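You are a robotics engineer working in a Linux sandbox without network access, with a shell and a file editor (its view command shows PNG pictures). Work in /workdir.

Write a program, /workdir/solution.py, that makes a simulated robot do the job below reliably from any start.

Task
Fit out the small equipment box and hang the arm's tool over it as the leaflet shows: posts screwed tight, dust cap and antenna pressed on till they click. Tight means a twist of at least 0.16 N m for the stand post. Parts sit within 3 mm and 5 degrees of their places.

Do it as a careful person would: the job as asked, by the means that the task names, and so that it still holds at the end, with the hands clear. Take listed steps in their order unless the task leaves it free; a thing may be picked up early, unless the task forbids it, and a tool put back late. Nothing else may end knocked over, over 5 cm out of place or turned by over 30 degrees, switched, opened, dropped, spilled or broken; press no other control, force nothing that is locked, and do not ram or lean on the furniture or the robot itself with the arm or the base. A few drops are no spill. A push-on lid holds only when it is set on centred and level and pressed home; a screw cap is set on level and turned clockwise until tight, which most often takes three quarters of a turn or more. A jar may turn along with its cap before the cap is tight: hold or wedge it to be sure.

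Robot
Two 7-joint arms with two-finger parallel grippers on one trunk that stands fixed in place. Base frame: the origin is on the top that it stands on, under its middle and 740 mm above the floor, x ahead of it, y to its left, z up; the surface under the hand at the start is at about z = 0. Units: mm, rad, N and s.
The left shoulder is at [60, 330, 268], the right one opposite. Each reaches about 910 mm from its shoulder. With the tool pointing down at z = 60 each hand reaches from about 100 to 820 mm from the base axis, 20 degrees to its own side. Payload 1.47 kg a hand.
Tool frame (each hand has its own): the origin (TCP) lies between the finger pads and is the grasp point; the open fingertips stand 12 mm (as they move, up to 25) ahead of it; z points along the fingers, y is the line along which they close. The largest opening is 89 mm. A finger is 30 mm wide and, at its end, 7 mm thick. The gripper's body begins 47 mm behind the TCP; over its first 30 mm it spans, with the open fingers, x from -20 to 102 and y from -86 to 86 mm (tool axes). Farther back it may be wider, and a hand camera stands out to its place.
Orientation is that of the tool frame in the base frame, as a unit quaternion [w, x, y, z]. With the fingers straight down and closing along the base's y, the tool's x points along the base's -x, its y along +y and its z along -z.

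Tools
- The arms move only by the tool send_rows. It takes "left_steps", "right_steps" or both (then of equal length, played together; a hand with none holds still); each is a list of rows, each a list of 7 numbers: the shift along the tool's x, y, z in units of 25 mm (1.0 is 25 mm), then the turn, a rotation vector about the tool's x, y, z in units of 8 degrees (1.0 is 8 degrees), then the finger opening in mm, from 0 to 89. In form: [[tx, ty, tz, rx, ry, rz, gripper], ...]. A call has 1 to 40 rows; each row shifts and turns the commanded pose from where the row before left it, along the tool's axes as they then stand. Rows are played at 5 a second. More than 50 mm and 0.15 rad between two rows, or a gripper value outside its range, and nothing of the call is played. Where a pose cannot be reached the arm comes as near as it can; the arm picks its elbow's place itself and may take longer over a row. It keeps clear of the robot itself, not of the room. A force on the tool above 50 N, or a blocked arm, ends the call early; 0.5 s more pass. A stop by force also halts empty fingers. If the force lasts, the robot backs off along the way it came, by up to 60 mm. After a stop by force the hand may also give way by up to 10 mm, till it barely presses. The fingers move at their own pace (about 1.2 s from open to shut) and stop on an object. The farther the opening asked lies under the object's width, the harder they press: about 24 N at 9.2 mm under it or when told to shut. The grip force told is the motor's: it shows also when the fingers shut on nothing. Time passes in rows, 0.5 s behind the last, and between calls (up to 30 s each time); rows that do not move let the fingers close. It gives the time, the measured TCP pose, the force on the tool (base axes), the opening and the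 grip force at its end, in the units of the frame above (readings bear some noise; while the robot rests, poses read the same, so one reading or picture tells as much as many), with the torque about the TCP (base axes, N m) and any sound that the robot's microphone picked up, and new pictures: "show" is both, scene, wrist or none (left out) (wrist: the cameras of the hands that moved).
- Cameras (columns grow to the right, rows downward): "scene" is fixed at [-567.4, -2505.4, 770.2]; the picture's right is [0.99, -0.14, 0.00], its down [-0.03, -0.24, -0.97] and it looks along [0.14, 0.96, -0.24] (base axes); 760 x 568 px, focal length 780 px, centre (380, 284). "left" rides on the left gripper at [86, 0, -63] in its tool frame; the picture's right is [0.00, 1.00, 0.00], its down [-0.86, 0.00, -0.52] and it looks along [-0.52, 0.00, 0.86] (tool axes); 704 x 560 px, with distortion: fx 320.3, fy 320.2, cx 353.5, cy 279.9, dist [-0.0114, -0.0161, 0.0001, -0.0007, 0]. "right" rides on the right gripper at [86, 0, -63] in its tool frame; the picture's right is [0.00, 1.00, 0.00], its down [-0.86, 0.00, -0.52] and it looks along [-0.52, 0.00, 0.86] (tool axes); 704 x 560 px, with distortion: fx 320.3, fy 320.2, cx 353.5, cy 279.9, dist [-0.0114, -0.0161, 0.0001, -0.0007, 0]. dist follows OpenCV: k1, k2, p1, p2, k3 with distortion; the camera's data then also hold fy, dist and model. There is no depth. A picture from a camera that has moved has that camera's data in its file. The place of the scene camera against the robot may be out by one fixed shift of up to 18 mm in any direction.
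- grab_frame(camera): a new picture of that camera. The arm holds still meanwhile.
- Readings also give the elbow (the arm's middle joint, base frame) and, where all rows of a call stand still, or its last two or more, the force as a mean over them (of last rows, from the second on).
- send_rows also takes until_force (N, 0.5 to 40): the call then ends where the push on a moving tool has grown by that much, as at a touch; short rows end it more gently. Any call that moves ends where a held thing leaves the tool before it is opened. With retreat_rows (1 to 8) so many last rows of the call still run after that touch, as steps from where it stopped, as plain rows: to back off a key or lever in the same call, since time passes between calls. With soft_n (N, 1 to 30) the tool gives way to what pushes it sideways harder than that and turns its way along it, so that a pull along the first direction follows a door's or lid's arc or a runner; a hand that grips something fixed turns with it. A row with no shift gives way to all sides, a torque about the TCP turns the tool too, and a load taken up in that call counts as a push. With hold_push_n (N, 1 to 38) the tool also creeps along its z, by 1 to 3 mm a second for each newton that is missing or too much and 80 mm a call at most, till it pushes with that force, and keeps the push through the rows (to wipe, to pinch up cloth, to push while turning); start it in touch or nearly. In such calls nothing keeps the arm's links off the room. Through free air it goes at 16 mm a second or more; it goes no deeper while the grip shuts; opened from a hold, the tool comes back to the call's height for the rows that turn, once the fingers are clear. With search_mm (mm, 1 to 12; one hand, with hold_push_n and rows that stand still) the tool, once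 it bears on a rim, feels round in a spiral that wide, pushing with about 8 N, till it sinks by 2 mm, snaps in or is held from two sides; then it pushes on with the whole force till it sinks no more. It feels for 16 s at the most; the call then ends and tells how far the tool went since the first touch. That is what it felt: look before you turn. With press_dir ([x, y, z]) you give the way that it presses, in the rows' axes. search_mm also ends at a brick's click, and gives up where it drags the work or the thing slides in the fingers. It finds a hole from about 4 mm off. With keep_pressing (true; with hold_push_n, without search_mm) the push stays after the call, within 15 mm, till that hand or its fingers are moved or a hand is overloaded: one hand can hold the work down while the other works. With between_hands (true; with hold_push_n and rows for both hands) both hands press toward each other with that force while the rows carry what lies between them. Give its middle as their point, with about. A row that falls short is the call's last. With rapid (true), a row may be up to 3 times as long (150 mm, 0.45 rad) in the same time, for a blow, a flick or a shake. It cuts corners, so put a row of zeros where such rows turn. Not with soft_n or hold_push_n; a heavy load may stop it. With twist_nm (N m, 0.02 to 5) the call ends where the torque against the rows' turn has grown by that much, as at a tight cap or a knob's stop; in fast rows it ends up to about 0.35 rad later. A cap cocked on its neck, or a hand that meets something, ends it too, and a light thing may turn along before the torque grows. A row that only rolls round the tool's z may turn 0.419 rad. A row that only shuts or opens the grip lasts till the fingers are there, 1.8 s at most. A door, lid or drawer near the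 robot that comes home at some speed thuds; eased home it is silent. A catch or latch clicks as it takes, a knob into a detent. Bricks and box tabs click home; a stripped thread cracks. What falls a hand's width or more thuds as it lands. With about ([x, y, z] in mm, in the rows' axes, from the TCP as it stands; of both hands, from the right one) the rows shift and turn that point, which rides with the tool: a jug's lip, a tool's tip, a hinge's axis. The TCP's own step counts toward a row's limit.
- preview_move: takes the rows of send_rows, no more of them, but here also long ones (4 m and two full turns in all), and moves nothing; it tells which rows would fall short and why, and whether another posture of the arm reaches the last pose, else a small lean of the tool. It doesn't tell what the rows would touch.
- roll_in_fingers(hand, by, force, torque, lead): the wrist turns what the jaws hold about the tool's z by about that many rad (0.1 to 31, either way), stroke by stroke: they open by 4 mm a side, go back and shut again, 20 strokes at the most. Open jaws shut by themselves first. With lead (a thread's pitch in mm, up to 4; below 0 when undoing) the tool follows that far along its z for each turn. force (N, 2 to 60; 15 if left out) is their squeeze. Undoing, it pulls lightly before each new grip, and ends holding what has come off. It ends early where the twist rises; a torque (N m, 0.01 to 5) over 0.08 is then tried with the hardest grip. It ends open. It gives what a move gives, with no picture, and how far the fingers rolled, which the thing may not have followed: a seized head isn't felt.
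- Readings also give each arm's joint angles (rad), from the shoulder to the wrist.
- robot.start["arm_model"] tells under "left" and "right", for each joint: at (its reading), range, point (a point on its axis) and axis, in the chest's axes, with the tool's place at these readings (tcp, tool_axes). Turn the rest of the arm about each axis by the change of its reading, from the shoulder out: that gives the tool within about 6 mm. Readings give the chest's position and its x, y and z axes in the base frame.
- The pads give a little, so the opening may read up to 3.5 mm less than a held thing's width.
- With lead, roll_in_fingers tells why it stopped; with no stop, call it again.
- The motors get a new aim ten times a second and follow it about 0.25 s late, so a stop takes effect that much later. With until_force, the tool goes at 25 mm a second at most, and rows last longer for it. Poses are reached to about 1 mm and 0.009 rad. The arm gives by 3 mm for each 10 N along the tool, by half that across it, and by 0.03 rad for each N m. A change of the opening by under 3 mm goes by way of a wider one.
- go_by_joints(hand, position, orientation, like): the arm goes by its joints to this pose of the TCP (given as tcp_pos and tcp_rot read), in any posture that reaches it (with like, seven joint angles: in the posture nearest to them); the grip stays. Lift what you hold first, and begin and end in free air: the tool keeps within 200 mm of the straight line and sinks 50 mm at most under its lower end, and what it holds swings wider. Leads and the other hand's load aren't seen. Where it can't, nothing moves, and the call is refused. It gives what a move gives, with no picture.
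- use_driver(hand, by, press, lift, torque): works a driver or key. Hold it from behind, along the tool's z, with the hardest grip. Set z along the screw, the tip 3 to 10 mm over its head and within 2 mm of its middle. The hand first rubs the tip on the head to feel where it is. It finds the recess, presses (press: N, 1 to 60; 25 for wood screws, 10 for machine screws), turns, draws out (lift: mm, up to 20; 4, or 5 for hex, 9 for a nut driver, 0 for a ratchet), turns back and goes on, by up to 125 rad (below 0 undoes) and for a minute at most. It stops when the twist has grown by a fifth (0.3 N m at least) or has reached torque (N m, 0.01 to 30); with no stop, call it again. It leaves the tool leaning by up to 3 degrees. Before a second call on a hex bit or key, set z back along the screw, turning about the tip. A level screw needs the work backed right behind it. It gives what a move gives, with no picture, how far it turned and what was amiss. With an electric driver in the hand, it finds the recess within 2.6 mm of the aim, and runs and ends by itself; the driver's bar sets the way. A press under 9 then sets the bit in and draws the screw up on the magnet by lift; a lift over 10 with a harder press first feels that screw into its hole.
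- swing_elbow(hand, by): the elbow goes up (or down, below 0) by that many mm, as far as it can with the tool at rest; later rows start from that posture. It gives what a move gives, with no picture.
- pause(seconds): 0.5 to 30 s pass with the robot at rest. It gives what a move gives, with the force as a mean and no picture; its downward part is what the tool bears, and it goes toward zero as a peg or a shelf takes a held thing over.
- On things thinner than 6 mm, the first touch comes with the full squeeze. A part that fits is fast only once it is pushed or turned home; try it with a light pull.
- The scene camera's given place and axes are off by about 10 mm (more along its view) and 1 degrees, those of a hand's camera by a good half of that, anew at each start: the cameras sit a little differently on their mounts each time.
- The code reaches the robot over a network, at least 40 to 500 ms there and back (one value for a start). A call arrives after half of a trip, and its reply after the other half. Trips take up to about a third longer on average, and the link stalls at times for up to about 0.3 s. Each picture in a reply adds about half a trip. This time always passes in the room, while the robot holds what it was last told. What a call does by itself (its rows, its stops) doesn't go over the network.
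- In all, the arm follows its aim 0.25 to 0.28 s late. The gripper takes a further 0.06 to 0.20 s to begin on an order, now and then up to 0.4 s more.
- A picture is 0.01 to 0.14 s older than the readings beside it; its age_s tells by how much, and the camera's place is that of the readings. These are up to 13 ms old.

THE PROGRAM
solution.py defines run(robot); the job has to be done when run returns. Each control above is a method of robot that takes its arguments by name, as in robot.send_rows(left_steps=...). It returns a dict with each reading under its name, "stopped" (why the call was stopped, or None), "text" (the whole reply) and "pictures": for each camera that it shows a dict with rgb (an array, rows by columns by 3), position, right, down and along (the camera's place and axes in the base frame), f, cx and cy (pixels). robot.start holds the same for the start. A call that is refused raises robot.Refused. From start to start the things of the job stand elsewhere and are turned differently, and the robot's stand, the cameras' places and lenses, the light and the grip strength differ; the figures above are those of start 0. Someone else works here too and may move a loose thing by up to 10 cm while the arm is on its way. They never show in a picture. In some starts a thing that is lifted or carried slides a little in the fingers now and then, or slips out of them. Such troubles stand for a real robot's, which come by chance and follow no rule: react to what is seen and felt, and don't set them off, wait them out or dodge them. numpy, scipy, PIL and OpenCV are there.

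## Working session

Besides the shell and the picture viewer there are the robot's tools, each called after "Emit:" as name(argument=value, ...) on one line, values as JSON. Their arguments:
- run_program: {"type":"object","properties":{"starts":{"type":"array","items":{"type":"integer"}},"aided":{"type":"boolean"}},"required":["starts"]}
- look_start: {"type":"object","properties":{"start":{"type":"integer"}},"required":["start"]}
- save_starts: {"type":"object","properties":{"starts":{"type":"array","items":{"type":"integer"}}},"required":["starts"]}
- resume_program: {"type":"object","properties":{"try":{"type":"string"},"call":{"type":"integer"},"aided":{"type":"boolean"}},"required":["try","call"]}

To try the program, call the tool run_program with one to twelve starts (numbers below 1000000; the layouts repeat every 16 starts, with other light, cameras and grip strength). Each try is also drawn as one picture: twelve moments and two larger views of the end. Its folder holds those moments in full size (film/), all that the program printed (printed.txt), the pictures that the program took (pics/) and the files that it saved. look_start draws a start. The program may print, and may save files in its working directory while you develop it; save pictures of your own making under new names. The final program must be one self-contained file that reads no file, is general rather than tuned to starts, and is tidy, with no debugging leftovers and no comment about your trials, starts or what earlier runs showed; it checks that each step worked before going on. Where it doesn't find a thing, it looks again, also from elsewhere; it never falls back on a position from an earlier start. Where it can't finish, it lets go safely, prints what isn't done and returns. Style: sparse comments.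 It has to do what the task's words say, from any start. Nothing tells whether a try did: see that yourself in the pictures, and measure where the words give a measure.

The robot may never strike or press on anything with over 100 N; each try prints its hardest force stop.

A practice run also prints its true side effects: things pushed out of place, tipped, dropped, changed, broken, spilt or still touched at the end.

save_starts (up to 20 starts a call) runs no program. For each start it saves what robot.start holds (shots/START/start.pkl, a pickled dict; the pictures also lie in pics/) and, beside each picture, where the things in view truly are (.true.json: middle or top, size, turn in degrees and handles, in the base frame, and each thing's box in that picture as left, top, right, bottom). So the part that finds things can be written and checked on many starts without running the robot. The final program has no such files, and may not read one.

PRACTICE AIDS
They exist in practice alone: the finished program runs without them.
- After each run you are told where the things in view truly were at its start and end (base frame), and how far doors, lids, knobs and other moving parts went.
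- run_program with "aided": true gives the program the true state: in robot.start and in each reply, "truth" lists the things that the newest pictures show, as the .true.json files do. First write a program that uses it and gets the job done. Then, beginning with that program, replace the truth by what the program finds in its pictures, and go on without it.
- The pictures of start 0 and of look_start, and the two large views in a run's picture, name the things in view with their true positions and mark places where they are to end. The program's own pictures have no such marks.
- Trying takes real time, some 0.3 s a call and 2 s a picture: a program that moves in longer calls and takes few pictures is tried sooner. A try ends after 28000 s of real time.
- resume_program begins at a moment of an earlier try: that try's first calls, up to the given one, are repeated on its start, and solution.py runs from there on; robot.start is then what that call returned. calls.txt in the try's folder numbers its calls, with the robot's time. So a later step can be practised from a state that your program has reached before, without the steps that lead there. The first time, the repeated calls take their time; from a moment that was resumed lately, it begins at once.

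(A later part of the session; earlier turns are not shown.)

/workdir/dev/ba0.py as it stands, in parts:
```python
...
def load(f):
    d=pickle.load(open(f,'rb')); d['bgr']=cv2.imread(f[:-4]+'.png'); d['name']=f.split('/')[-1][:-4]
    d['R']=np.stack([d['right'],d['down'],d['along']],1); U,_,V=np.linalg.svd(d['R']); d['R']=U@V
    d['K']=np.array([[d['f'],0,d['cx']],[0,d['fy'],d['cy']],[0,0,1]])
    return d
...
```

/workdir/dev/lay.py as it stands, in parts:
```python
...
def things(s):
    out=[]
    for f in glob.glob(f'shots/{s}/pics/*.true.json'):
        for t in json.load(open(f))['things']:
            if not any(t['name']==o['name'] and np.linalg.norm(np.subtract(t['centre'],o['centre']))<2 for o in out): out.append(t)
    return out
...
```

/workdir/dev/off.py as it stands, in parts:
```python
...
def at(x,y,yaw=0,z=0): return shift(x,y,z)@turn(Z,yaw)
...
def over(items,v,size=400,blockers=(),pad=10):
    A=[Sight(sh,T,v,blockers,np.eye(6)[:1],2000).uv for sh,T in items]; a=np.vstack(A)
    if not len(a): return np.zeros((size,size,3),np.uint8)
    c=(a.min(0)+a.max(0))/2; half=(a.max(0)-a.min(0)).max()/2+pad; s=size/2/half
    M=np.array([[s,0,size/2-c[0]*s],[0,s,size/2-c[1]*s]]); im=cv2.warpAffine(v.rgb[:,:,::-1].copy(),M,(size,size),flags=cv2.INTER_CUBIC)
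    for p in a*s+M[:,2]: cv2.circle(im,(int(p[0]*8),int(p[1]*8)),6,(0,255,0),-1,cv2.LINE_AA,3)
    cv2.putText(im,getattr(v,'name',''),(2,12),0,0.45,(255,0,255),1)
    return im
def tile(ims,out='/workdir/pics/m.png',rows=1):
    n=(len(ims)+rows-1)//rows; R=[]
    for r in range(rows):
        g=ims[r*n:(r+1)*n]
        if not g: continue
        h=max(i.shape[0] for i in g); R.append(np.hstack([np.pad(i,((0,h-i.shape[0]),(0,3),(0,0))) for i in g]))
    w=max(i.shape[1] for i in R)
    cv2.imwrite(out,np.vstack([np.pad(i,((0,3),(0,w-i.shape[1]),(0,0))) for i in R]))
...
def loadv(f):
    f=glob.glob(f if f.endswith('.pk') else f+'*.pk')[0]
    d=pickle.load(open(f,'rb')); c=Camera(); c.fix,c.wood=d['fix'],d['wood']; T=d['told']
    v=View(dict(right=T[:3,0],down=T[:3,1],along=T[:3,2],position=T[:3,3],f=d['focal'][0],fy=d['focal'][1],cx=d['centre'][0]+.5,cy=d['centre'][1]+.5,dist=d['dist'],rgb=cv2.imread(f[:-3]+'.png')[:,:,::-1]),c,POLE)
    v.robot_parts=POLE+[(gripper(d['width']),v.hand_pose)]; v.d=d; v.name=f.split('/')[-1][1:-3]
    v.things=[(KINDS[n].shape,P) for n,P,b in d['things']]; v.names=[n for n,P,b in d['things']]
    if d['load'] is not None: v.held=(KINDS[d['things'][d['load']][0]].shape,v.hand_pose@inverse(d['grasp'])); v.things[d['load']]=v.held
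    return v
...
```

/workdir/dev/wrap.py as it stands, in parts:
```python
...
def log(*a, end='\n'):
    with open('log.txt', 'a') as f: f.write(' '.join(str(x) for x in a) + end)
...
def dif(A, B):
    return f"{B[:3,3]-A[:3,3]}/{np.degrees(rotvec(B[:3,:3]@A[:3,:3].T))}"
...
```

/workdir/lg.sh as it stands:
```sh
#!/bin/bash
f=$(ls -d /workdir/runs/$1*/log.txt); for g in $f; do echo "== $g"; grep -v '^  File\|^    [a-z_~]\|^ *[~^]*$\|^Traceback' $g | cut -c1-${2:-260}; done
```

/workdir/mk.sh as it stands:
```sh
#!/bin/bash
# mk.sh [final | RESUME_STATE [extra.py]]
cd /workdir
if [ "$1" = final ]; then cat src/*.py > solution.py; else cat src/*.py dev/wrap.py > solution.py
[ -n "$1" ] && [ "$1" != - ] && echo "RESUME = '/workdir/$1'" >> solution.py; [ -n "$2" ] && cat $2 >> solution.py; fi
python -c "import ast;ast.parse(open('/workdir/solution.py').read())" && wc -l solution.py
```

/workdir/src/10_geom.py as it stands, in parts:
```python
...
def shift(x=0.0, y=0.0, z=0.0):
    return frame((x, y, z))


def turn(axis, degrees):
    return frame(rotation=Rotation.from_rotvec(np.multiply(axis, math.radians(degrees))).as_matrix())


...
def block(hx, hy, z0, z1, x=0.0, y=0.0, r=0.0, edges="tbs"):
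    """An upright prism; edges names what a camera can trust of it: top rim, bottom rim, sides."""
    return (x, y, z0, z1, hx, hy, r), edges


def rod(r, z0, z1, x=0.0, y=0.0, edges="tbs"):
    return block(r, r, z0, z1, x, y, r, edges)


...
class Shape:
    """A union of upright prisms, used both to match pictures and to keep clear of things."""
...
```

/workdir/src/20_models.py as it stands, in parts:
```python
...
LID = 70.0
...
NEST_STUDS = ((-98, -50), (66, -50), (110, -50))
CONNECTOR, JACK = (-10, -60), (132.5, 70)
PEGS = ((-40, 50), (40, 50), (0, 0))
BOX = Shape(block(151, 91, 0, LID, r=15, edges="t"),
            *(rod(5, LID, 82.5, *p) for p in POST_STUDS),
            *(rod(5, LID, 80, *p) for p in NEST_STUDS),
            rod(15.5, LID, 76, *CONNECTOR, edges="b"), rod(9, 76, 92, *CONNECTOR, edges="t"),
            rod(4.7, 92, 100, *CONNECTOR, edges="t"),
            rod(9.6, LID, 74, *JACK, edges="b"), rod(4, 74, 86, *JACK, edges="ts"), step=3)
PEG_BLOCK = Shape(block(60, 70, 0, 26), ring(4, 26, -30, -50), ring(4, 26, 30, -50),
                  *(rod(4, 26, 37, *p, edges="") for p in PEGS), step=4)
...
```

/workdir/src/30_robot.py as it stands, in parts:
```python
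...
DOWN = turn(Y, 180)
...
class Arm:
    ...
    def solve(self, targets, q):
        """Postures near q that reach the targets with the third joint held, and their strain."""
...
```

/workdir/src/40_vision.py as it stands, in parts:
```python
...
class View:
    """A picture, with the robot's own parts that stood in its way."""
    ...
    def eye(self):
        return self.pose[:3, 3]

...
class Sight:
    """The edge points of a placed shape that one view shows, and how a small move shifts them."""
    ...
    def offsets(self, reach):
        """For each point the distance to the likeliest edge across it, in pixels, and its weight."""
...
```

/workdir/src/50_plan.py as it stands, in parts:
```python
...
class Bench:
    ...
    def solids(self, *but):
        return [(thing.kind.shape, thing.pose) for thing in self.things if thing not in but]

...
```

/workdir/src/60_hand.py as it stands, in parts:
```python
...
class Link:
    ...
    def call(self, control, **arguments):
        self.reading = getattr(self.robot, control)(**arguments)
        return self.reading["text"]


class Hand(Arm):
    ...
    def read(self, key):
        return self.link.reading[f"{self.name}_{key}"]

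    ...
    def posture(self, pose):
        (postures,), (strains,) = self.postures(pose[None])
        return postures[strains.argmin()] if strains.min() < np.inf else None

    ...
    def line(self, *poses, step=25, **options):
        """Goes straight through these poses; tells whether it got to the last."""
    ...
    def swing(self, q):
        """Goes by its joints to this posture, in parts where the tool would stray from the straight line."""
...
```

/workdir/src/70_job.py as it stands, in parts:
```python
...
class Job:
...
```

View /workdir/pics/m.png

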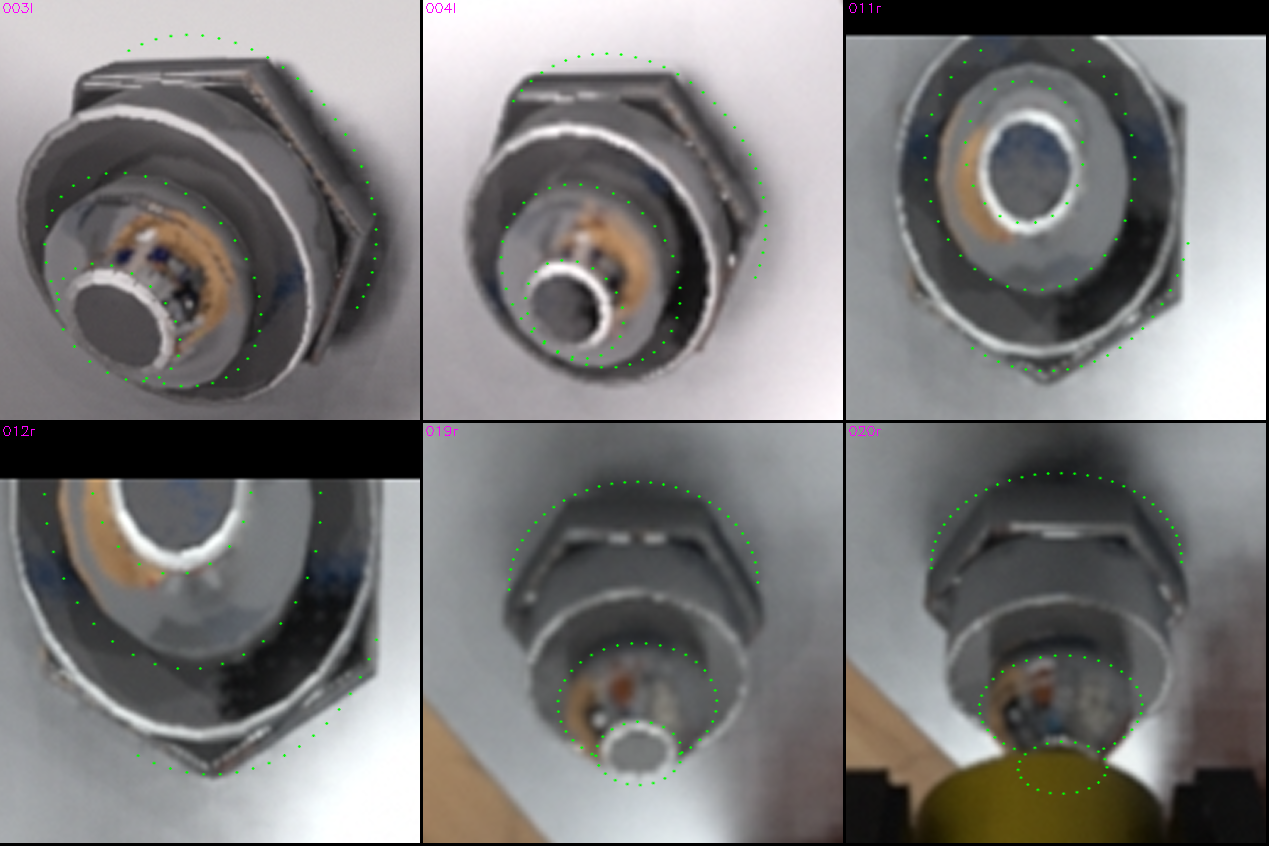

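```bash
cd /workdir && cat > dev/dim2.py <<'E'
exec(open('/workdir/dev/off.py').read())
MV=np.eye(6)[:1]
def model_pts(items,v,block):
    U,N=[np.zeros((0,2))],[np.zeros((0,2))];S=[]
    for k,(sh,T) in enumerate(items):
        s=Sight(sh,T,v,block(v)+[o for j,o in enumerate(items) if j!=k],MV,3000); S.append(s)
        if len(s.uv): U.append(s.uv); N.append(s.normal)
    return np.vstack(U),np.vstack(N),S
def fitdims(make,x0,views,block=lambda v:[],rads=(4,3,2,1.5,1.5),prior=0.05):
    names=list(x0); x=np.array([x0[k] for k in names],float); xs=x.copy()
    mk=lambda x,v: make(v,**dict(zip(names,x)))
    for rad in rads:
        obs=[]
        for v in views:
            a,n,S=model_pts(mk(x,v),v,block)
            if len(a)<5: obs.append(None); continue
            off,w=np.hstack([s.offsets(rad) for s in S if len(s.uv)]); k=w>0.3
            obs.append(((a+n*off[:,None])[k],n[k]) if k.sum() else None)
        def res(x):
            out=[]
            for v,ob in zip(views,obs):
                if ob is None: continue
                o,n=ob; a,m,_=model_pts(mk(x,v),v,block); d=np.linalg.norm(o[:,None]-a[None],axis=2)+8*(1-np.abs(n@m.T)); j=d.argmin(1)
                out.append(np.clip(((o-a[j])*m[j]).sum(1)*np.sign((m[j]*n).sum(1)),-6,6))
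            return np.concatenate(out+[(x-xs)*prior])
        r=res(x); J=np.stack([(res(x+0.02*e)-r)/0.02 for e in np.eye(len(x))],1); bad=np.abs(J).max(1)>25
        dx=0*x
        for it in range(5):
            w=1/(1+((r+J@dx)/(0.3*rad))**2)*~bad; dx=-np.linalg.solve(J.T@(J*w[:,None]),J.T@(w*r))
        x=x+dx
    print({k:round(float(a),2) for k,a in zip(names,x)},'med',np.median(abs(res(x))).round(2))
    return lambda v: mk(x,v)
def runviews(run,a=0,b=999):
    return [loadv(f) for f in sorted(glob.glob(f'/workdir/runs/{run}*/v*.pk')) if a<=int(f.split('/')[-1][1:4])<=b]
E
cat > /tmp/a.py <<'E'
exec(open('/workdir/dev/dim2.py').read())
V=runviews('013',1,14); B0=loadv('runs/015_start1/v001').things[0][1]
V2=runviews('015',2,4)+runviews('015',11,13)+runviews('015',15,17)+runviews('015',19,20)
def make(v,bx,by,ba,cx,cy,r1,z1,r2,z2,r3,z3,jx,jy,jr,jz,kr,kz):
    B=B0@at(bx,by,ba)
    return [(Shape(BOX.solids[0],*BOX.solids[1:6],rod(r1,LID,z1,cx,cy,'t'),rod(r2,z1,z2,cx,cy,'t'),rod(r3,z2,z3,cx,cy,'t'),rod(kr,LID,kz,jx,jy,'t'),rod(jr,kz,jz,jx,jy,'ts'),step=1.5),B)]
x0=dict(bx=0,by=0,ba=0,cx=-8,cy=-58.3,r1=12.7,z1=85,r2=8.3,z2=88,r3=4,z3=99,jx=133.3,jy=70.2,jr=4,jz=86,kr=9,kz=74)
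blk=lambda v:v.things[1:]
f=fitdims(make,x0,V2,blk)
f2=fitdims(make,x0,V,lambda v:loadv('runs/013_start1/v015').things[1:])
ims=[]
for v in V2:
    sh,B=f(v)[0]
    for sol in (sh.solids[6:9],sh.solids[9:]):
        im=over([(Shape(*sol,step=1),B)],v,size=300,pad=14,blockers=blk(v))
        if im.any(): ims.append(im)
tile(ims,rows=3)
E
time python /tmp/a.py
```

```text
{'bx': -0.24, 'by': 0.07, 'ba': 0.02, 'cx': -8.05, 'cy': -58.08, 'r1': 12.31, 'z1': 86.77, 'r2': 8.27, 'z2': 87.29, 'r3': 3.81, 'z3': 99.6, 'jx': 133.09, 'jy': 69.64, 'jr': 4.01, 'jz': 82.29, 'kr': 8.67, 'kz': 75.55} med 0.34
{'bx': -0.22, 'by': 0.04, 'ba': -0.02, 'cx': -7.96, 'cy': -57.96, 'r1': 11.78, 'z1': 88.23, 'r2': 8.3, 'z2': 88.0, 'r3': 3.04, 'z3': 100.27, 'jx': 132.92, 'jy': 70.05, 'jr': 3.96, 'jz': 83.06, 'kr': 9.22, 'kz': 76.26} med 0.33
real	1m31.835s
user	2m21.608s
sys	0m5.181s
```

View /workdir/pics/m.png

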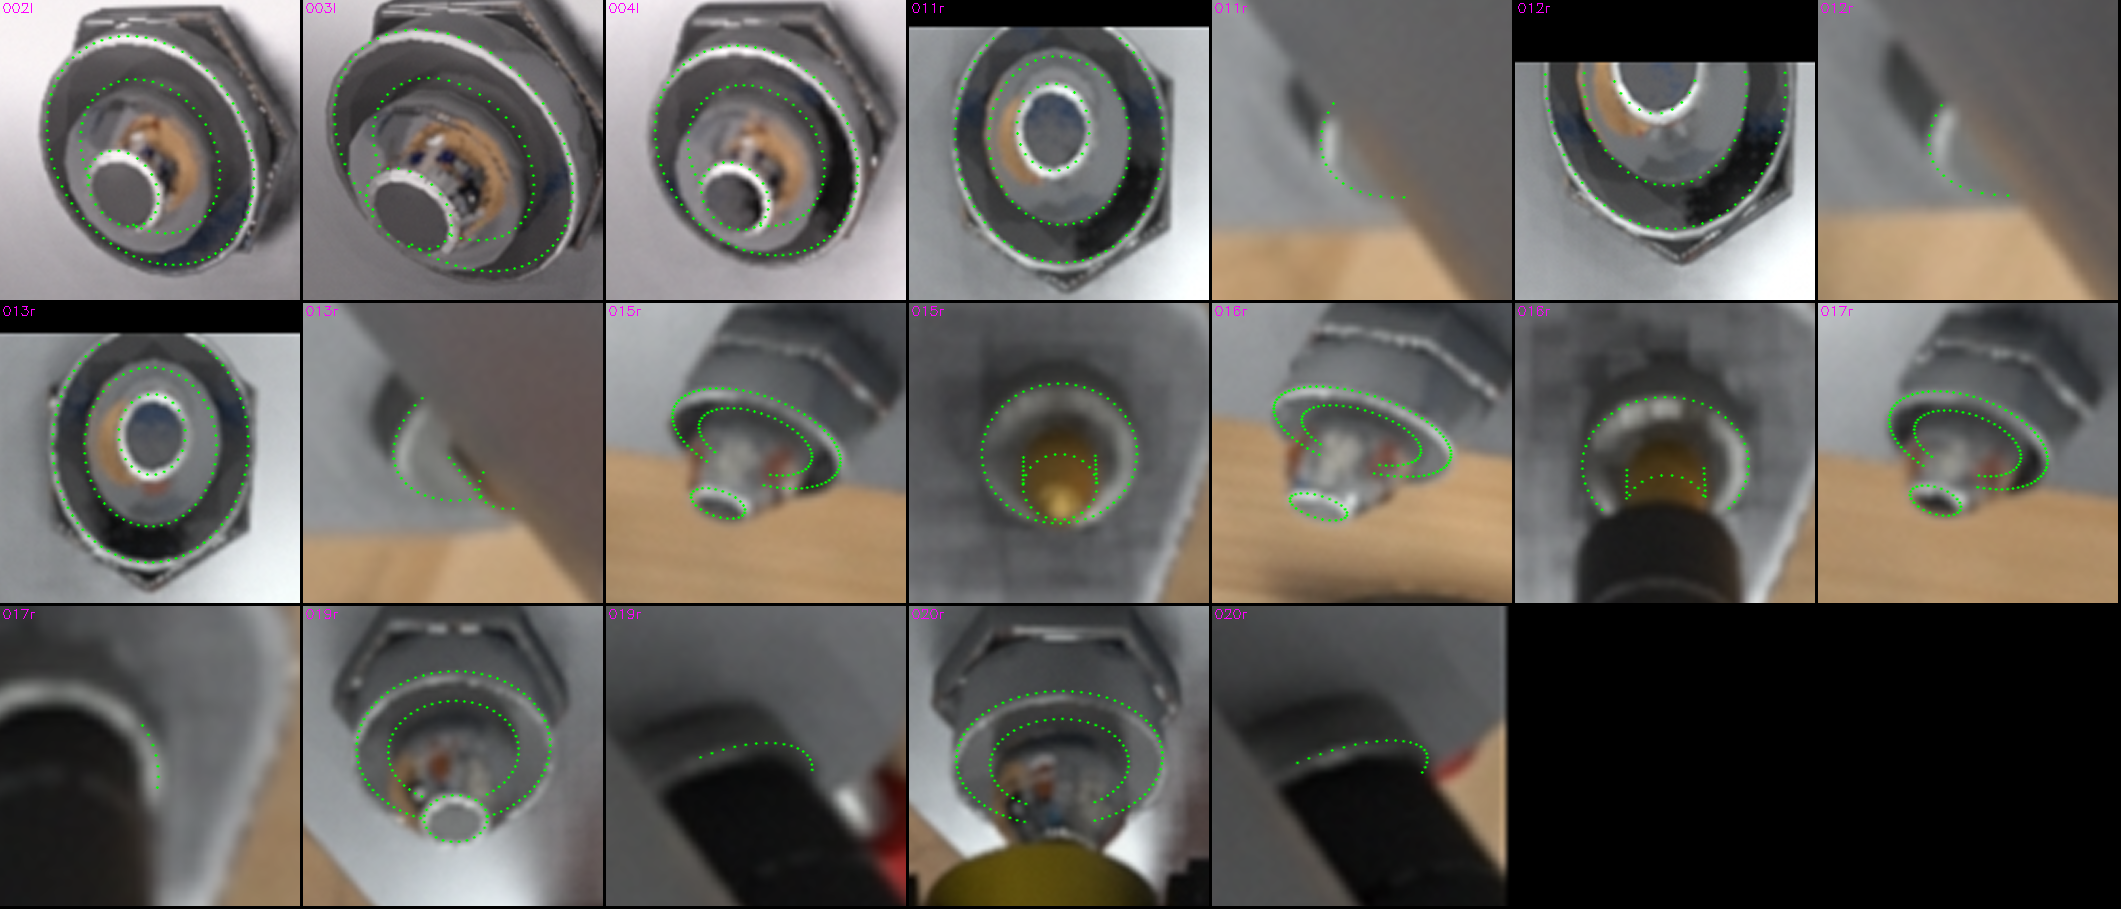

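```bash
cd /workdir && python - <<'E'
import re
s=open('src/20_models.py').read()
s=s.replace("CONNECTOR, JACK = (-10, -60), (132.5, 70)","CONNECTOR, JACK = (-8, -58), (133, 70)")
a=s.index("            rod(15.5, LID"); b=s.index("PEG_BLOCK =")
s=s[:a]+'''            rod(14, LID, 76, *CONNECTOR, edges=""), rod(12.1, 76, 87.5, *CONNECTOR, edges="t"),
            rod(8.3, 87.5, 91, *CONNECTOR, edges=""), rod(3.8, 91, 100, *CONNECTOR, edges="t"),
            rod(9, LID, 76, *JACK, edges="t"), rod(4, 76, 86, *JACK, edges="s"), step=3)
'''+s[b:]
open('src/20_models.py','w').write(s)
E
cat > /tmp/a.py <<'E'
exec(open('/workdir/dev/dim2.py').read())
def L(n): return loadv('runs/015_start1/v%03d'%n)
ims=[]
def show(name,ns,size=380):
    for n in ns:
        v=L(n); i=[k for k,x in enumerate(v.names) if x==name]
        if v.d['load'] in i: it=v.held
        else: it=min((v.things[k] for k in i),key=lambda t:np.linalg.norm(t[1][:3,3]-v.eye))
        ims.append(over([it],v,size=size,pad=14))
show('round nest',(1,3,4,20,21)); show('tool',(31,33,34,35,38)); show('pin',(35,37,38,39)); show('oblong nest',(12,))
tile(ims,rows=3)
E
time python /tmp/a.py
```

```text
real	0m2.290s
user	0m1.599s
sys	0m0.353s
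```

View /workdir/pics/m.png

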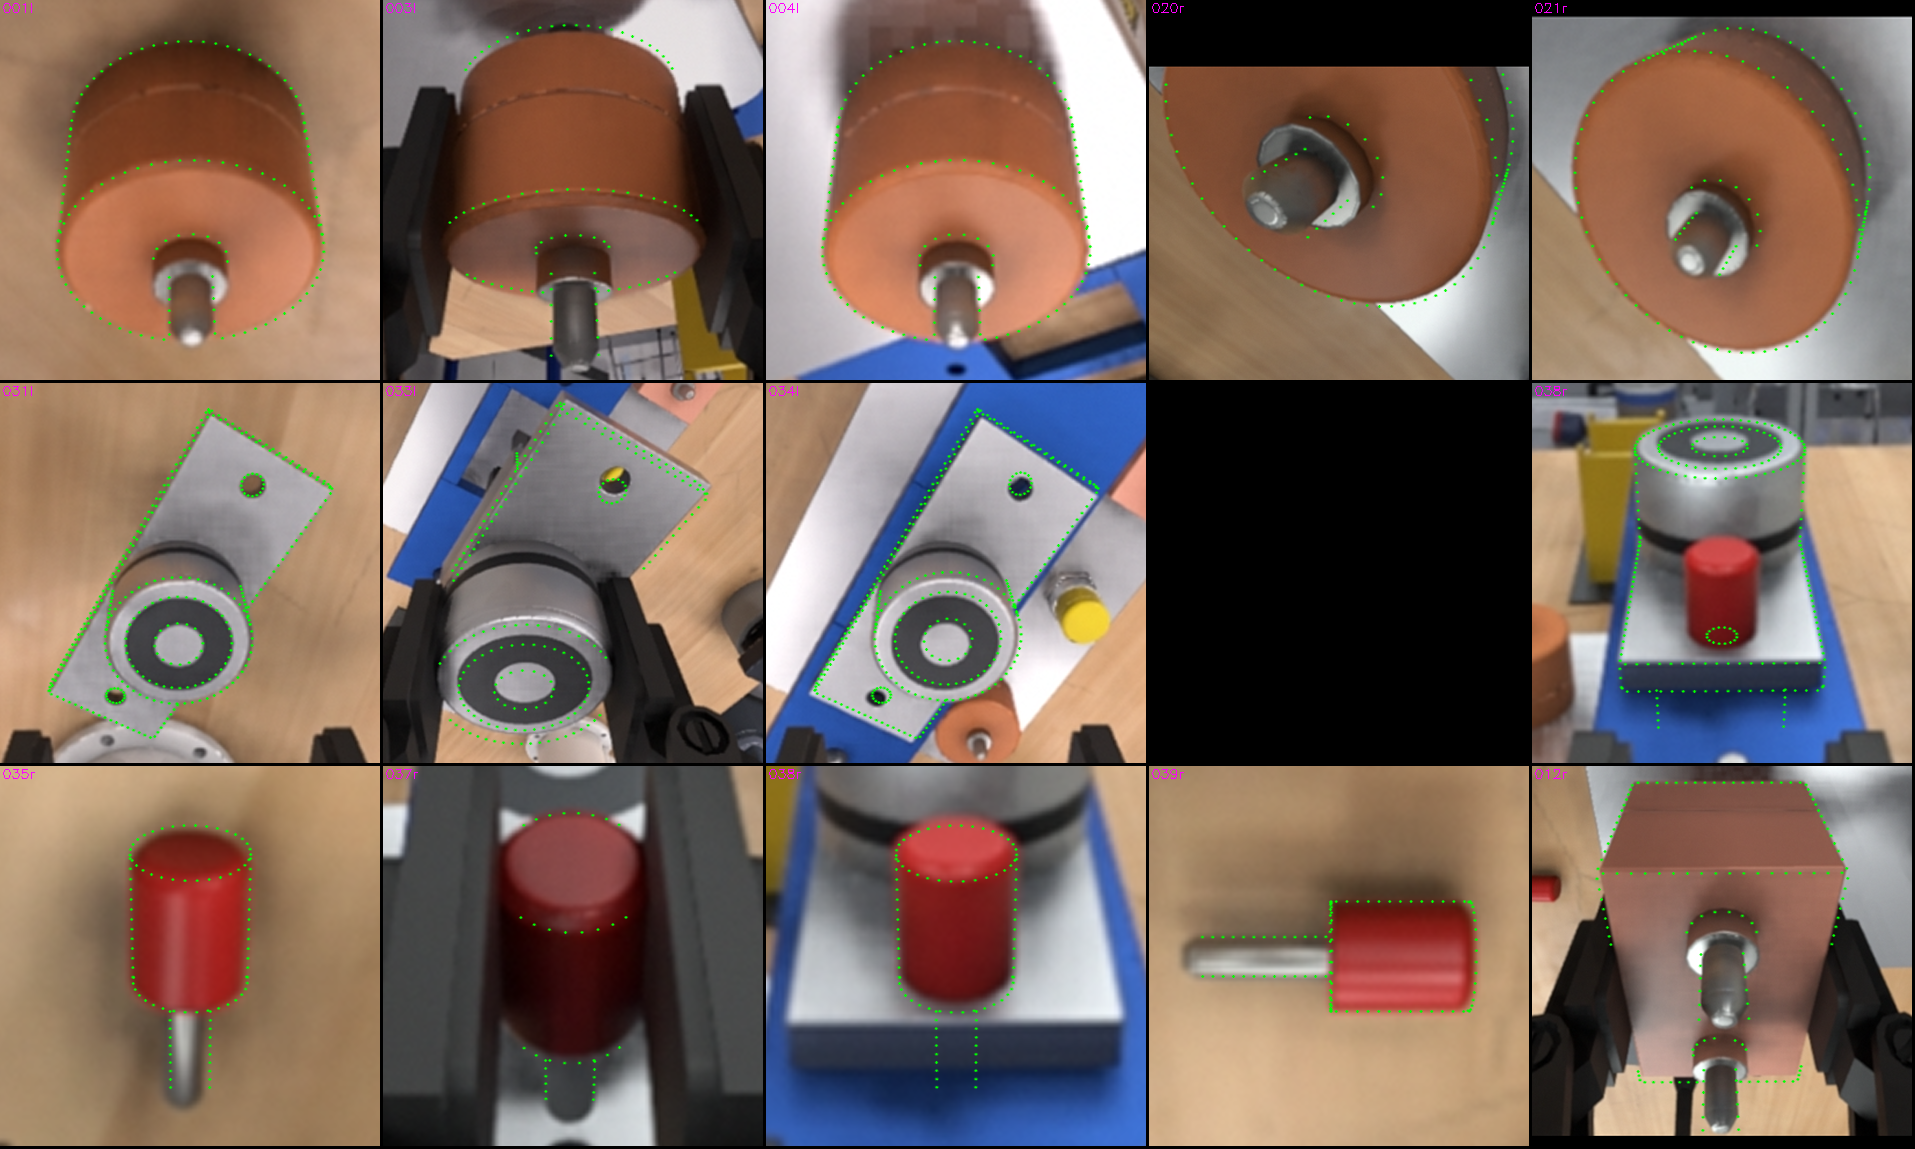

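```bash
cd /workdir && cat > dev/x2.py <<'E'

def _run(robot):
    J = Job(robot); np.set_printoptions(precision=2)
    for h, p in zip(J.hands, (shift(400, 250, 330) @ turn(Z, 150) @ DOWN, shift(250, -450, 330) @ turn(Z, 200) @ turn(Y, 15) @ DOWN)):
        def rep(tag, T): log(h.name[0], tag, 'read-target', dif(T, h.pose), 'aim-target', (h.aim - T)[:3, 3])
        h.swing(h.posture(p)); rep('swing', p)
        for k, d in enumerate([(0, 0, -80), (30, 0, 0), (0, -30, 20), (0, 0, -20), (0, 0, 60), (-40, 30, -60)]):
            p = shift(*d) @ p
            h.line(p, **(dict(until_force=6) if k % 2 == 0 else {})); rep(f'line {d}', p)
            J.link.call('pause', seconds=1); rep('   pause', p)
            if k < 2:
                pic = robot.grab_frame(camera=h.name)['pictures'][h.name]; log('   cam', dif(p, View(pic, h.camera, []).hand_pose))
            for _ in range(2):
                h.line(shift(*(p - h.pose)[:3, 3]) @ h.aim); rep('   fix', p)
E
./mk.sh - dev/x2.py
```

```text
1519 solution.py
```

Emit:
run_program(starts=[1], aided=true)

```text
start 1: the program ran to its end; ended at 71 s after 54 calls; force stops 0; side effects: none; picture: runs/016_start1/film.png
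truly, at the start (base frame, mm): small round nest middle [148.0, -176.0, 27.0], turned 56.0 degrees; small oblong nest middle [363.0, -519.0, 27.0], turned 55.0 degrees; red lock pin middle [195.0, -249.0, 8.0], turned 88.0 degrees; red lock pin middle [494.0, -355.0, 8.0], turned 18.0 degrees; tool bridge middle [345.0, 152.0, 6.0], turned -2.0 degrees; gripper tool middle [73.0, 141.0, 65.0], turned -110.0 degrees; yellow dust cap middle [203.0, 232.0, 10.0], turned -68.0 degrees; stub antenna middle [290.0, -369.0, 77.0], turned -101.0 degrees; stand post middle [347.0, -339.0, 88.0], turned -101.0 degrees; stand post middle [332.0, -418.0, 88.0], turned -101.0 degrees; peg block middle [290.0, -369.0, 19.0], turned -101.0 degrees; small equipment box middle [360.0, -90.0, 50.0], turned -90.0 degrees; tool stand leaflet middle [609.0, -52.0, 133.0], turned -97.0 degrees; transit cradle middle [340.0, 270.0, 53.0], turned -90.0 degrees
truly, at the end (base frame, mm): small round nest middle [148.0, -176.0, 27.0], turned 56.0 degrees; small oblong nest middle [363.0, -519.0, 27.0], turned 55.0 degrees; red lock pin middle [195.0, -249.0, 8.0], turned 88.0 degrees; red lock pin middle [494.0, -355.0, 8.0], turned 18.0 degrees; tool bridge middle [345.0, 152.0, 6.0], turned -2.0 degrees; gripper tool middle [73.0, 141.0, 65.0], turned -110.0 degrees; yellow dust cap middle [203.0, 232.0, 10.0], turned -68.0 degrees; stub antenna middle [290.0, -369.0, 77.0], turned -101.0 degrees; stand post middle [347.0, -339.0, 88.0], turned -101.0 degrees; stand post middle [332.0, -418.0, 88.0], turned -101.0 degrees; transit cradle middle [340.0, 270.0, 53.0], turned -90.0 degrees; peg block middle [290.0, -369.0, 19.0], turned -101.0 degrees; small equipment box middle [360.0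, -90.0, 50.0], turned -90.0 degrees; tool stand leaflet middle [609.0, -52.0, 133.0], turned -97.0 degrees
```

```bash
cd /workdir && ./lg.sh 016 | grep -v '#'
```

```text
== /workdir/runs/016_start1/log.txt
l swing read-target [ 0.4  0.1 -0.3]/[-0.05  0.25  0.09] aim-target [-0.  0. -0.]
l line (0, 0, -80) read-target [-1.5  0.   0.6]/[ 0.06  0.22 -0.02] aim-target [0. 0. 0.]
l    pause read-target [-1.5  0.2  0.8]/[ 0.06  0.22 -0.02] aim-target [0. 0. 0.]
   cam [-1.43  0.69  0.41]/[-0.06  0.15  0.  ]
l    fix read-target [ 0.9 -0.1 -0.3]/[-0.05  0.25 -0.02] aim-target [ 1.5 -0.2 -0.8]
l    fix read-target [ 0.9 -0.1 -0.2]/[ 0.06  0.22 -0.02] aim-target [ 0.6 -0.1 -0.5]
l line (30, 0, 0) read-target [ 0.1 -0.5 -0.3]/[-0.05  0.25 -0.02] aim-target [0. 0. 0.]
l    pause read-target [-0.4 -0.6 -0.3]/[ 0.06  0.22 -0.02] aim-target [0. 0. 0.]
   cam [ 0.04 -0.01 -0.77]/[-0.05  0.17  0.01]
l    fix read-target [-0.3  0.5  0.5]/[-0.08  0.14 -0.02] aim-target [0.4 0.6 0.3]
l    fix read-target [ 1.   0.2 -0.5]/[ 0.06  0.22 -0.02] aim-target [ 0.7  0.1 -0.2]
l line (0, -30, 20) read-target [-0.7 -0.6  0.3]/[-0.08  0.14 -0.02] aim-target [0. 0. 0.]
l    pause read-target [-0.6 -0.5  0. ]/[ 0.06  0.22 -0.02] aim-target [0. 0. 0.]
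l    fix read-target [ 0.5  0.5 -0.1]/[ 0.06  0.22 -0.02] aim-target [0.6 0.5 0. ]
l    fix read-target [-0.4 -0.3  0.1]/[ 0.06  0.22 -0.02] aim-target [0.1 0.  0.1]
l line (0, 0, -20) read-target [-0.7  0.2 -0.6]/[-0.05  0.25 -0.02] aim-target [0. 0. 0.]
l    pause read-target [-0.8 -0.1 -0.7]/[ 0.06  0.22 -0.02] aim-target [0. 0. 0.]
l    fix read-target [0.6 0.6 0.8]/[ 0.06  0.22 -0.02] aim-target [0.8 0.1 0.7]
l    fix read-target [ 0.5 -0.4 -0.2]/[ 0.06  0.22 -0.02] aim-target [ 0.2 -0.5 -0.1]
l line (0, 0, 60) read-target [ 0.8  0.4 -0.2]/[-0.08  0.14 -0.02] aim-target [0. 0. 0.]
l    pause read-target [ 0.8  0.4 -0.5]/[ 0.06  0.22 -0.02] aim-target [0. 0. 0.]
l    fix read-target [-0.6 -0.5 -0.3]/[ 0.06  0.22 -0.02] aim-target [-0.8 -0.4  0.5]
l    fix read-target [-0.5 -0.7 -0.3]/[ 0.06  0.22 -0.02] aim-target [-0.2  0.1  0.8]
l line (-40, 30, -60) read-target [-0.7  0.3 -1. ]/[-0.19  0.17 -0.02] aim-target [0. 0. 0.]
l    pause read-target [-0.5  0.  -0.7]/[ 0.06  0.22 -0.02] aim-target [0. 0. 0.]
l    fix read-target [-0.5  0.1  0.4]/[-0.08  0.14 -0.02] aim-target [0.5 0.  0.7]
l    fix read-target [0.3 0.  0. ]/[ 0.06  0.22 -0.02] aim-target [ 1.  -0.1  0.3]
r swing read-target [ 0.4 -0.5 -0.1]/[ 0.05 -0.16  0.1 ] aim-target [ 0.  0. -0.]
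r line (0, 0, -80) read-target [ 0.   0.4 -0.2]/[ 0.04 -0.17  0.21] aim-target [0. 0. 0.]
r    pause read-target [-0.1  0.4 -0.1]/[ 0.04 -0.17  0.21] aim-target [0. 0. 0.]
   cam [0.26 0.79 0.67]/[ 0.04 -0.22  0.22]
r    fix read-target [-0.1  0.4 -0.1]/[ 0.04 -0.17  0.21] aim-target [ 0.1 -0.4  0.1]
r    fix read-target [-0.1  0.4 -0.1]/[ 0.04 -0.17  0.21] aim-target [ 0.2 -0.8  0.2]
r line (30, 0, 0) read-target [-0.3  0.9 -0.7]/[ 0.02 -0.05  0.22] aim-target [0. 0. 0.]
r    pause read-target [-0.6  0.8 -0.8]/[ 0.04 -0.17  0.21] aim-target [0. 0. 0.]
   cam [-0.43  1.7  -0.34]/[ 0.04 -0.23  0.21]
r    fix read-target [0.3 0.  0.2]/[ 0.04 -0.17  0.21] aim-target [ 0.6 -0.8  0.8]
r    fix read-target [0.3 0.  0.2]/[ 0.04 -0.17  0.21] aim-target [ 0.3 -0.8  0.6]
r line (0, -30, 20) read-target [-1.1  0.3 -1. ]/[ 0.04 -0.17  0.21] aim-target [0. 0. 0.]
r    pause read-target [-1.  -0.1 -0.7]/[ 0.04 -0.17  0.21] aim-target [0. 0. 0.]
r    fix read-target [0.2 0.3 0.7]/[ 0.04 -0.17  0.21] aim-target [1.  0.1 0.7]
r    fix read-target [ 0.2 -0.5 -0.7]/[ 0.04 -0.17  0.21] aim-target [ 0.8 -0.2  0. ]
r line (0, 0, -20) read-target [-1.2  1.3 -0.5]/[ 0.04 -0.17  0.21] aim-target [0. 0. 0.]
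r    pause read-target [-1.2  1.1 -0.3]/[ 0.04 -0.17  0.21] aim-target [0. 0. 0.]
r    fix read-target [ 0.6 -0.2 -0.2]/[ 0.04 -0.17  0.21] aim-target [ 1.2 -1.1  0.3]
r    fix read-target [ 0.8 -0.2  0.9]/[ 0.04 -0.17  0.21] aim-target [ 0.6 -0.9  0.5]
r line (0, 0, 60) read-target [-0.1 -0.5  0.8]/[ 0.04 -0.17  0.21] aim-target [0. 0. 0.]
r    pause read-target [ 0.  -0.5  0.8]/[ 0.04 -0.17  0.21] aim-target [0. 0. 0.]
r    fix read-target [ 0.1  0.8 -0.5]/[ 0.04 -0.17  0.21] aim-target [ 0.   0.5 -0.8]
r    fix read-target [-0.2 -0.3  0.6]/[ 0.04 -0.17  0.21] aim-target [-0.1 -0.3 -0.3]
r line (-40, 30, -60) read-target [ 1.1  0.3 -0.7]/[-0.07 -0.19  0.2 ] aim-target [0. 0. 0.]
r    pause read-target [ 1.3  0.3 -0.5]/[ 0.04 -0.17  0.21] aim-target [0. 0. 0.]
r    fix read-target [-0.7 -0.4 -0.3]/[ 0.04 -0.17  0.21] aim-target [-1.3 -0.3  0.5]
r    fix read-target [-0.3  0.6  0.8]/[ 0.04 -0.17  0.21] aim-target [-0.6  0.1  0.8]
END real 100s cpu 2s
```

```bash
cd /workdir && grep -rh -i -A3 "roll" runs/00*/printed.txt runs/01[234]*/log.txt runs/00*/log.txt 2>/dev/null | cut -c1-400 | head -30; grep -i roll runs/013*/calls.txt; python - <<'E'
import pickle
d=pickle.load(open('/workdir/runs/015_start1/start.pk','rb')); print({k:(v if k!='truth' and k!='arm_model' else '..') for k,v in d.items()})
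E
sed -n 90,96p runs/015*/calls.txt; ls runs/015_start1 | grep -v '^v0'
```

```text
roll pos [395.8, -5.8, 173.4] yaw -90.0 F [-4.0, -2.0, 5.2] M [0.01, 0.05, 0.03] w 25.5 24.2 t 28.6 stopped None
roll pos [395.1, -5.6, 173.4] yaw -135.0 F [-4.7, -1.3, 3.0] M [-0.04, 0.04, 0.03] w 25.5 23.8 t 30.0 stopped None
roll pos [394.7, -4.8, 173.0] yaw 180.0 F [-4.5, -0.6, 3.3] M [0.02, 0.09, -0.02] w 25.5 23.7 t 31.4 stopped None
roll pos [395.0, -4.0, 172.8] yaw 134.9 F [-5.4, 1.4, 5.3] M [-0.06, 0.07, 0.01] w 25.5 23.5 t 32.8 stopped None
roll pos [395.6, -4.1, 172.5] yaw 90.2 F [-1.7, 2.2, 2.9] M [-0.01, 0.03, 0.02] w 25.5 23.8 t 34.1 stopped None
roll pos [396.4, -4.3, 172.4] yaw 48.5 F [-1.3, 2.7, 2.8] M [0.0, 0.02, 0.01] w 25.5 24.2 t 35.4 stopped None
      | right hand out of reach, approached as far as the arm can: row 3 (row 3: joint 7 at its end (1 is at the shoulder); short by 0.0 mm and 0.07 rad)
   TRUTH stand post [396.0, -5.0, 135.0] 34.0 0 [74.0, 197.0]
   TRUTH stand post [446.0, -401.0, 88.0] -98.0 0 [26.0, 149.0]
--
      | fingers rolled: 14.539
      | strokes: 7
      | stopped: the twist at the wrist rose to the torque asked for
   TRUTH stand post [396.0, -5.0, 132.0] -59.0 0 [70.0, 193.0]
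--
      | fingers rolled: 19.199
      | strokes: 8
      | stopped: the twist at the wrist rose to the torque asked for
   TRUTH stand post [396.0, -5.0, 132.0] -60.0 0 [70.0, 193.0]
--
    #28 roll r t187 [396.2, -4.4, 172.0] F[0.2, 0.6, -0.2] w39.0 {'by': 25} fingers rolled: 18.326 strokes: 7
    #29 send r t189 [396.4, -5.8, 253.0] F[0.1, -0.1, -0.1] w39.0 
   look 009r #30 aim->cam [ 0.4 -0.2  1.7]/[-0.   0.1  0. ] read->cam [0.4 0.1 0.7]
   refit post 0.75 by [ 0.9  0.8 -0. ]/[0. 0. 0.] TRUE-est [-0.3 -1.   0.5] yaw 0.0 tilt 0
--
    #42 roll r t275 [396.1, -175.0, 169.9] F[0.2, -0.4, 1.1] w40.5 {'by': 25} fingers rolled: 18.675 strokes: 7
    #43 send r t277 [397.8, -174.7, 250.2] F[-0.5, 0.1, -0.3] w40.5 
   look 013r #44 aim->cam [0.6 0.4 0.7]/[ 0. -0.  0.] read->cam [-0.1  0.2  0.4]
   refit post 0.75 by [ 0.7  0.6 -0. ]/[0. 0. 0.] TRUE-est [-0.4 -0.5  0.5] yaw -36.0 tilt 0
78 186.7 s roll_in_fingers
92 275.1 s roll_in_fingers
{'stopped': None, 'text': 'taken', 'clock': 275.8, 'left_tcp_pos': [389.6, 520.0, 400.1], 'left_tcp_rot': [0.0, 0.867, -0.498, 0.001], 'left_wrist_force': [-0.2, -0.8, -0.5], 'left_moment': [0.01, -0.03, -0.03], 'left_grip_width': 88.8, 'left_grip_force': 0.2, 'left_joint angles': [-0.48, -0.302, -0.035, 1.855, -0.009, 1.587, -1.557], 'left_elbow': [25.4, 317.2, 567.1], 'right_tcp_pos': [397.2, -174.6, 249.9], 'right_tcp_rot': [-0.005, -0.34, 0.941, 0.002], 'right_wrist_force': [-0.4, 0.8, 0.2], 'right_moment': [0.0, 0.01, 0.0], 'right_grip_width': 40.4, 'right_grip_force': 0.1, 'right_joint angles': [-0.086, -0.38, 0.456, 2.313, 0.18, 1.19, 2.721], 'right_elbow': [-3.4, -299.0, 557.1], 'chest position': [0.0, 0.0, 267.9], 'chest axes': [[1.0, 0.0, 0.0], [0.0, 1.0, 0.0], [0.0, 0.0, 1.0]], 'taken': '', 'truth': '..', 'arm_model': '..'}
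90 207.0 s grab_frame
91 209.4 s send_rows
92 273.9 s roll_in_fingers
93 275.6 s send_rows
94 275.8 s grab_frame
95 286.3 s send_rows
96 292.0 s go_by_joints
calls.txt
film
film.png
log.txt
pics
printed.txt
solution.py
start.pk
state2.pk
state3.pk
state4.pk
state5.pk
state6.pk
state7.pk
state8.pk
state9.pk
```

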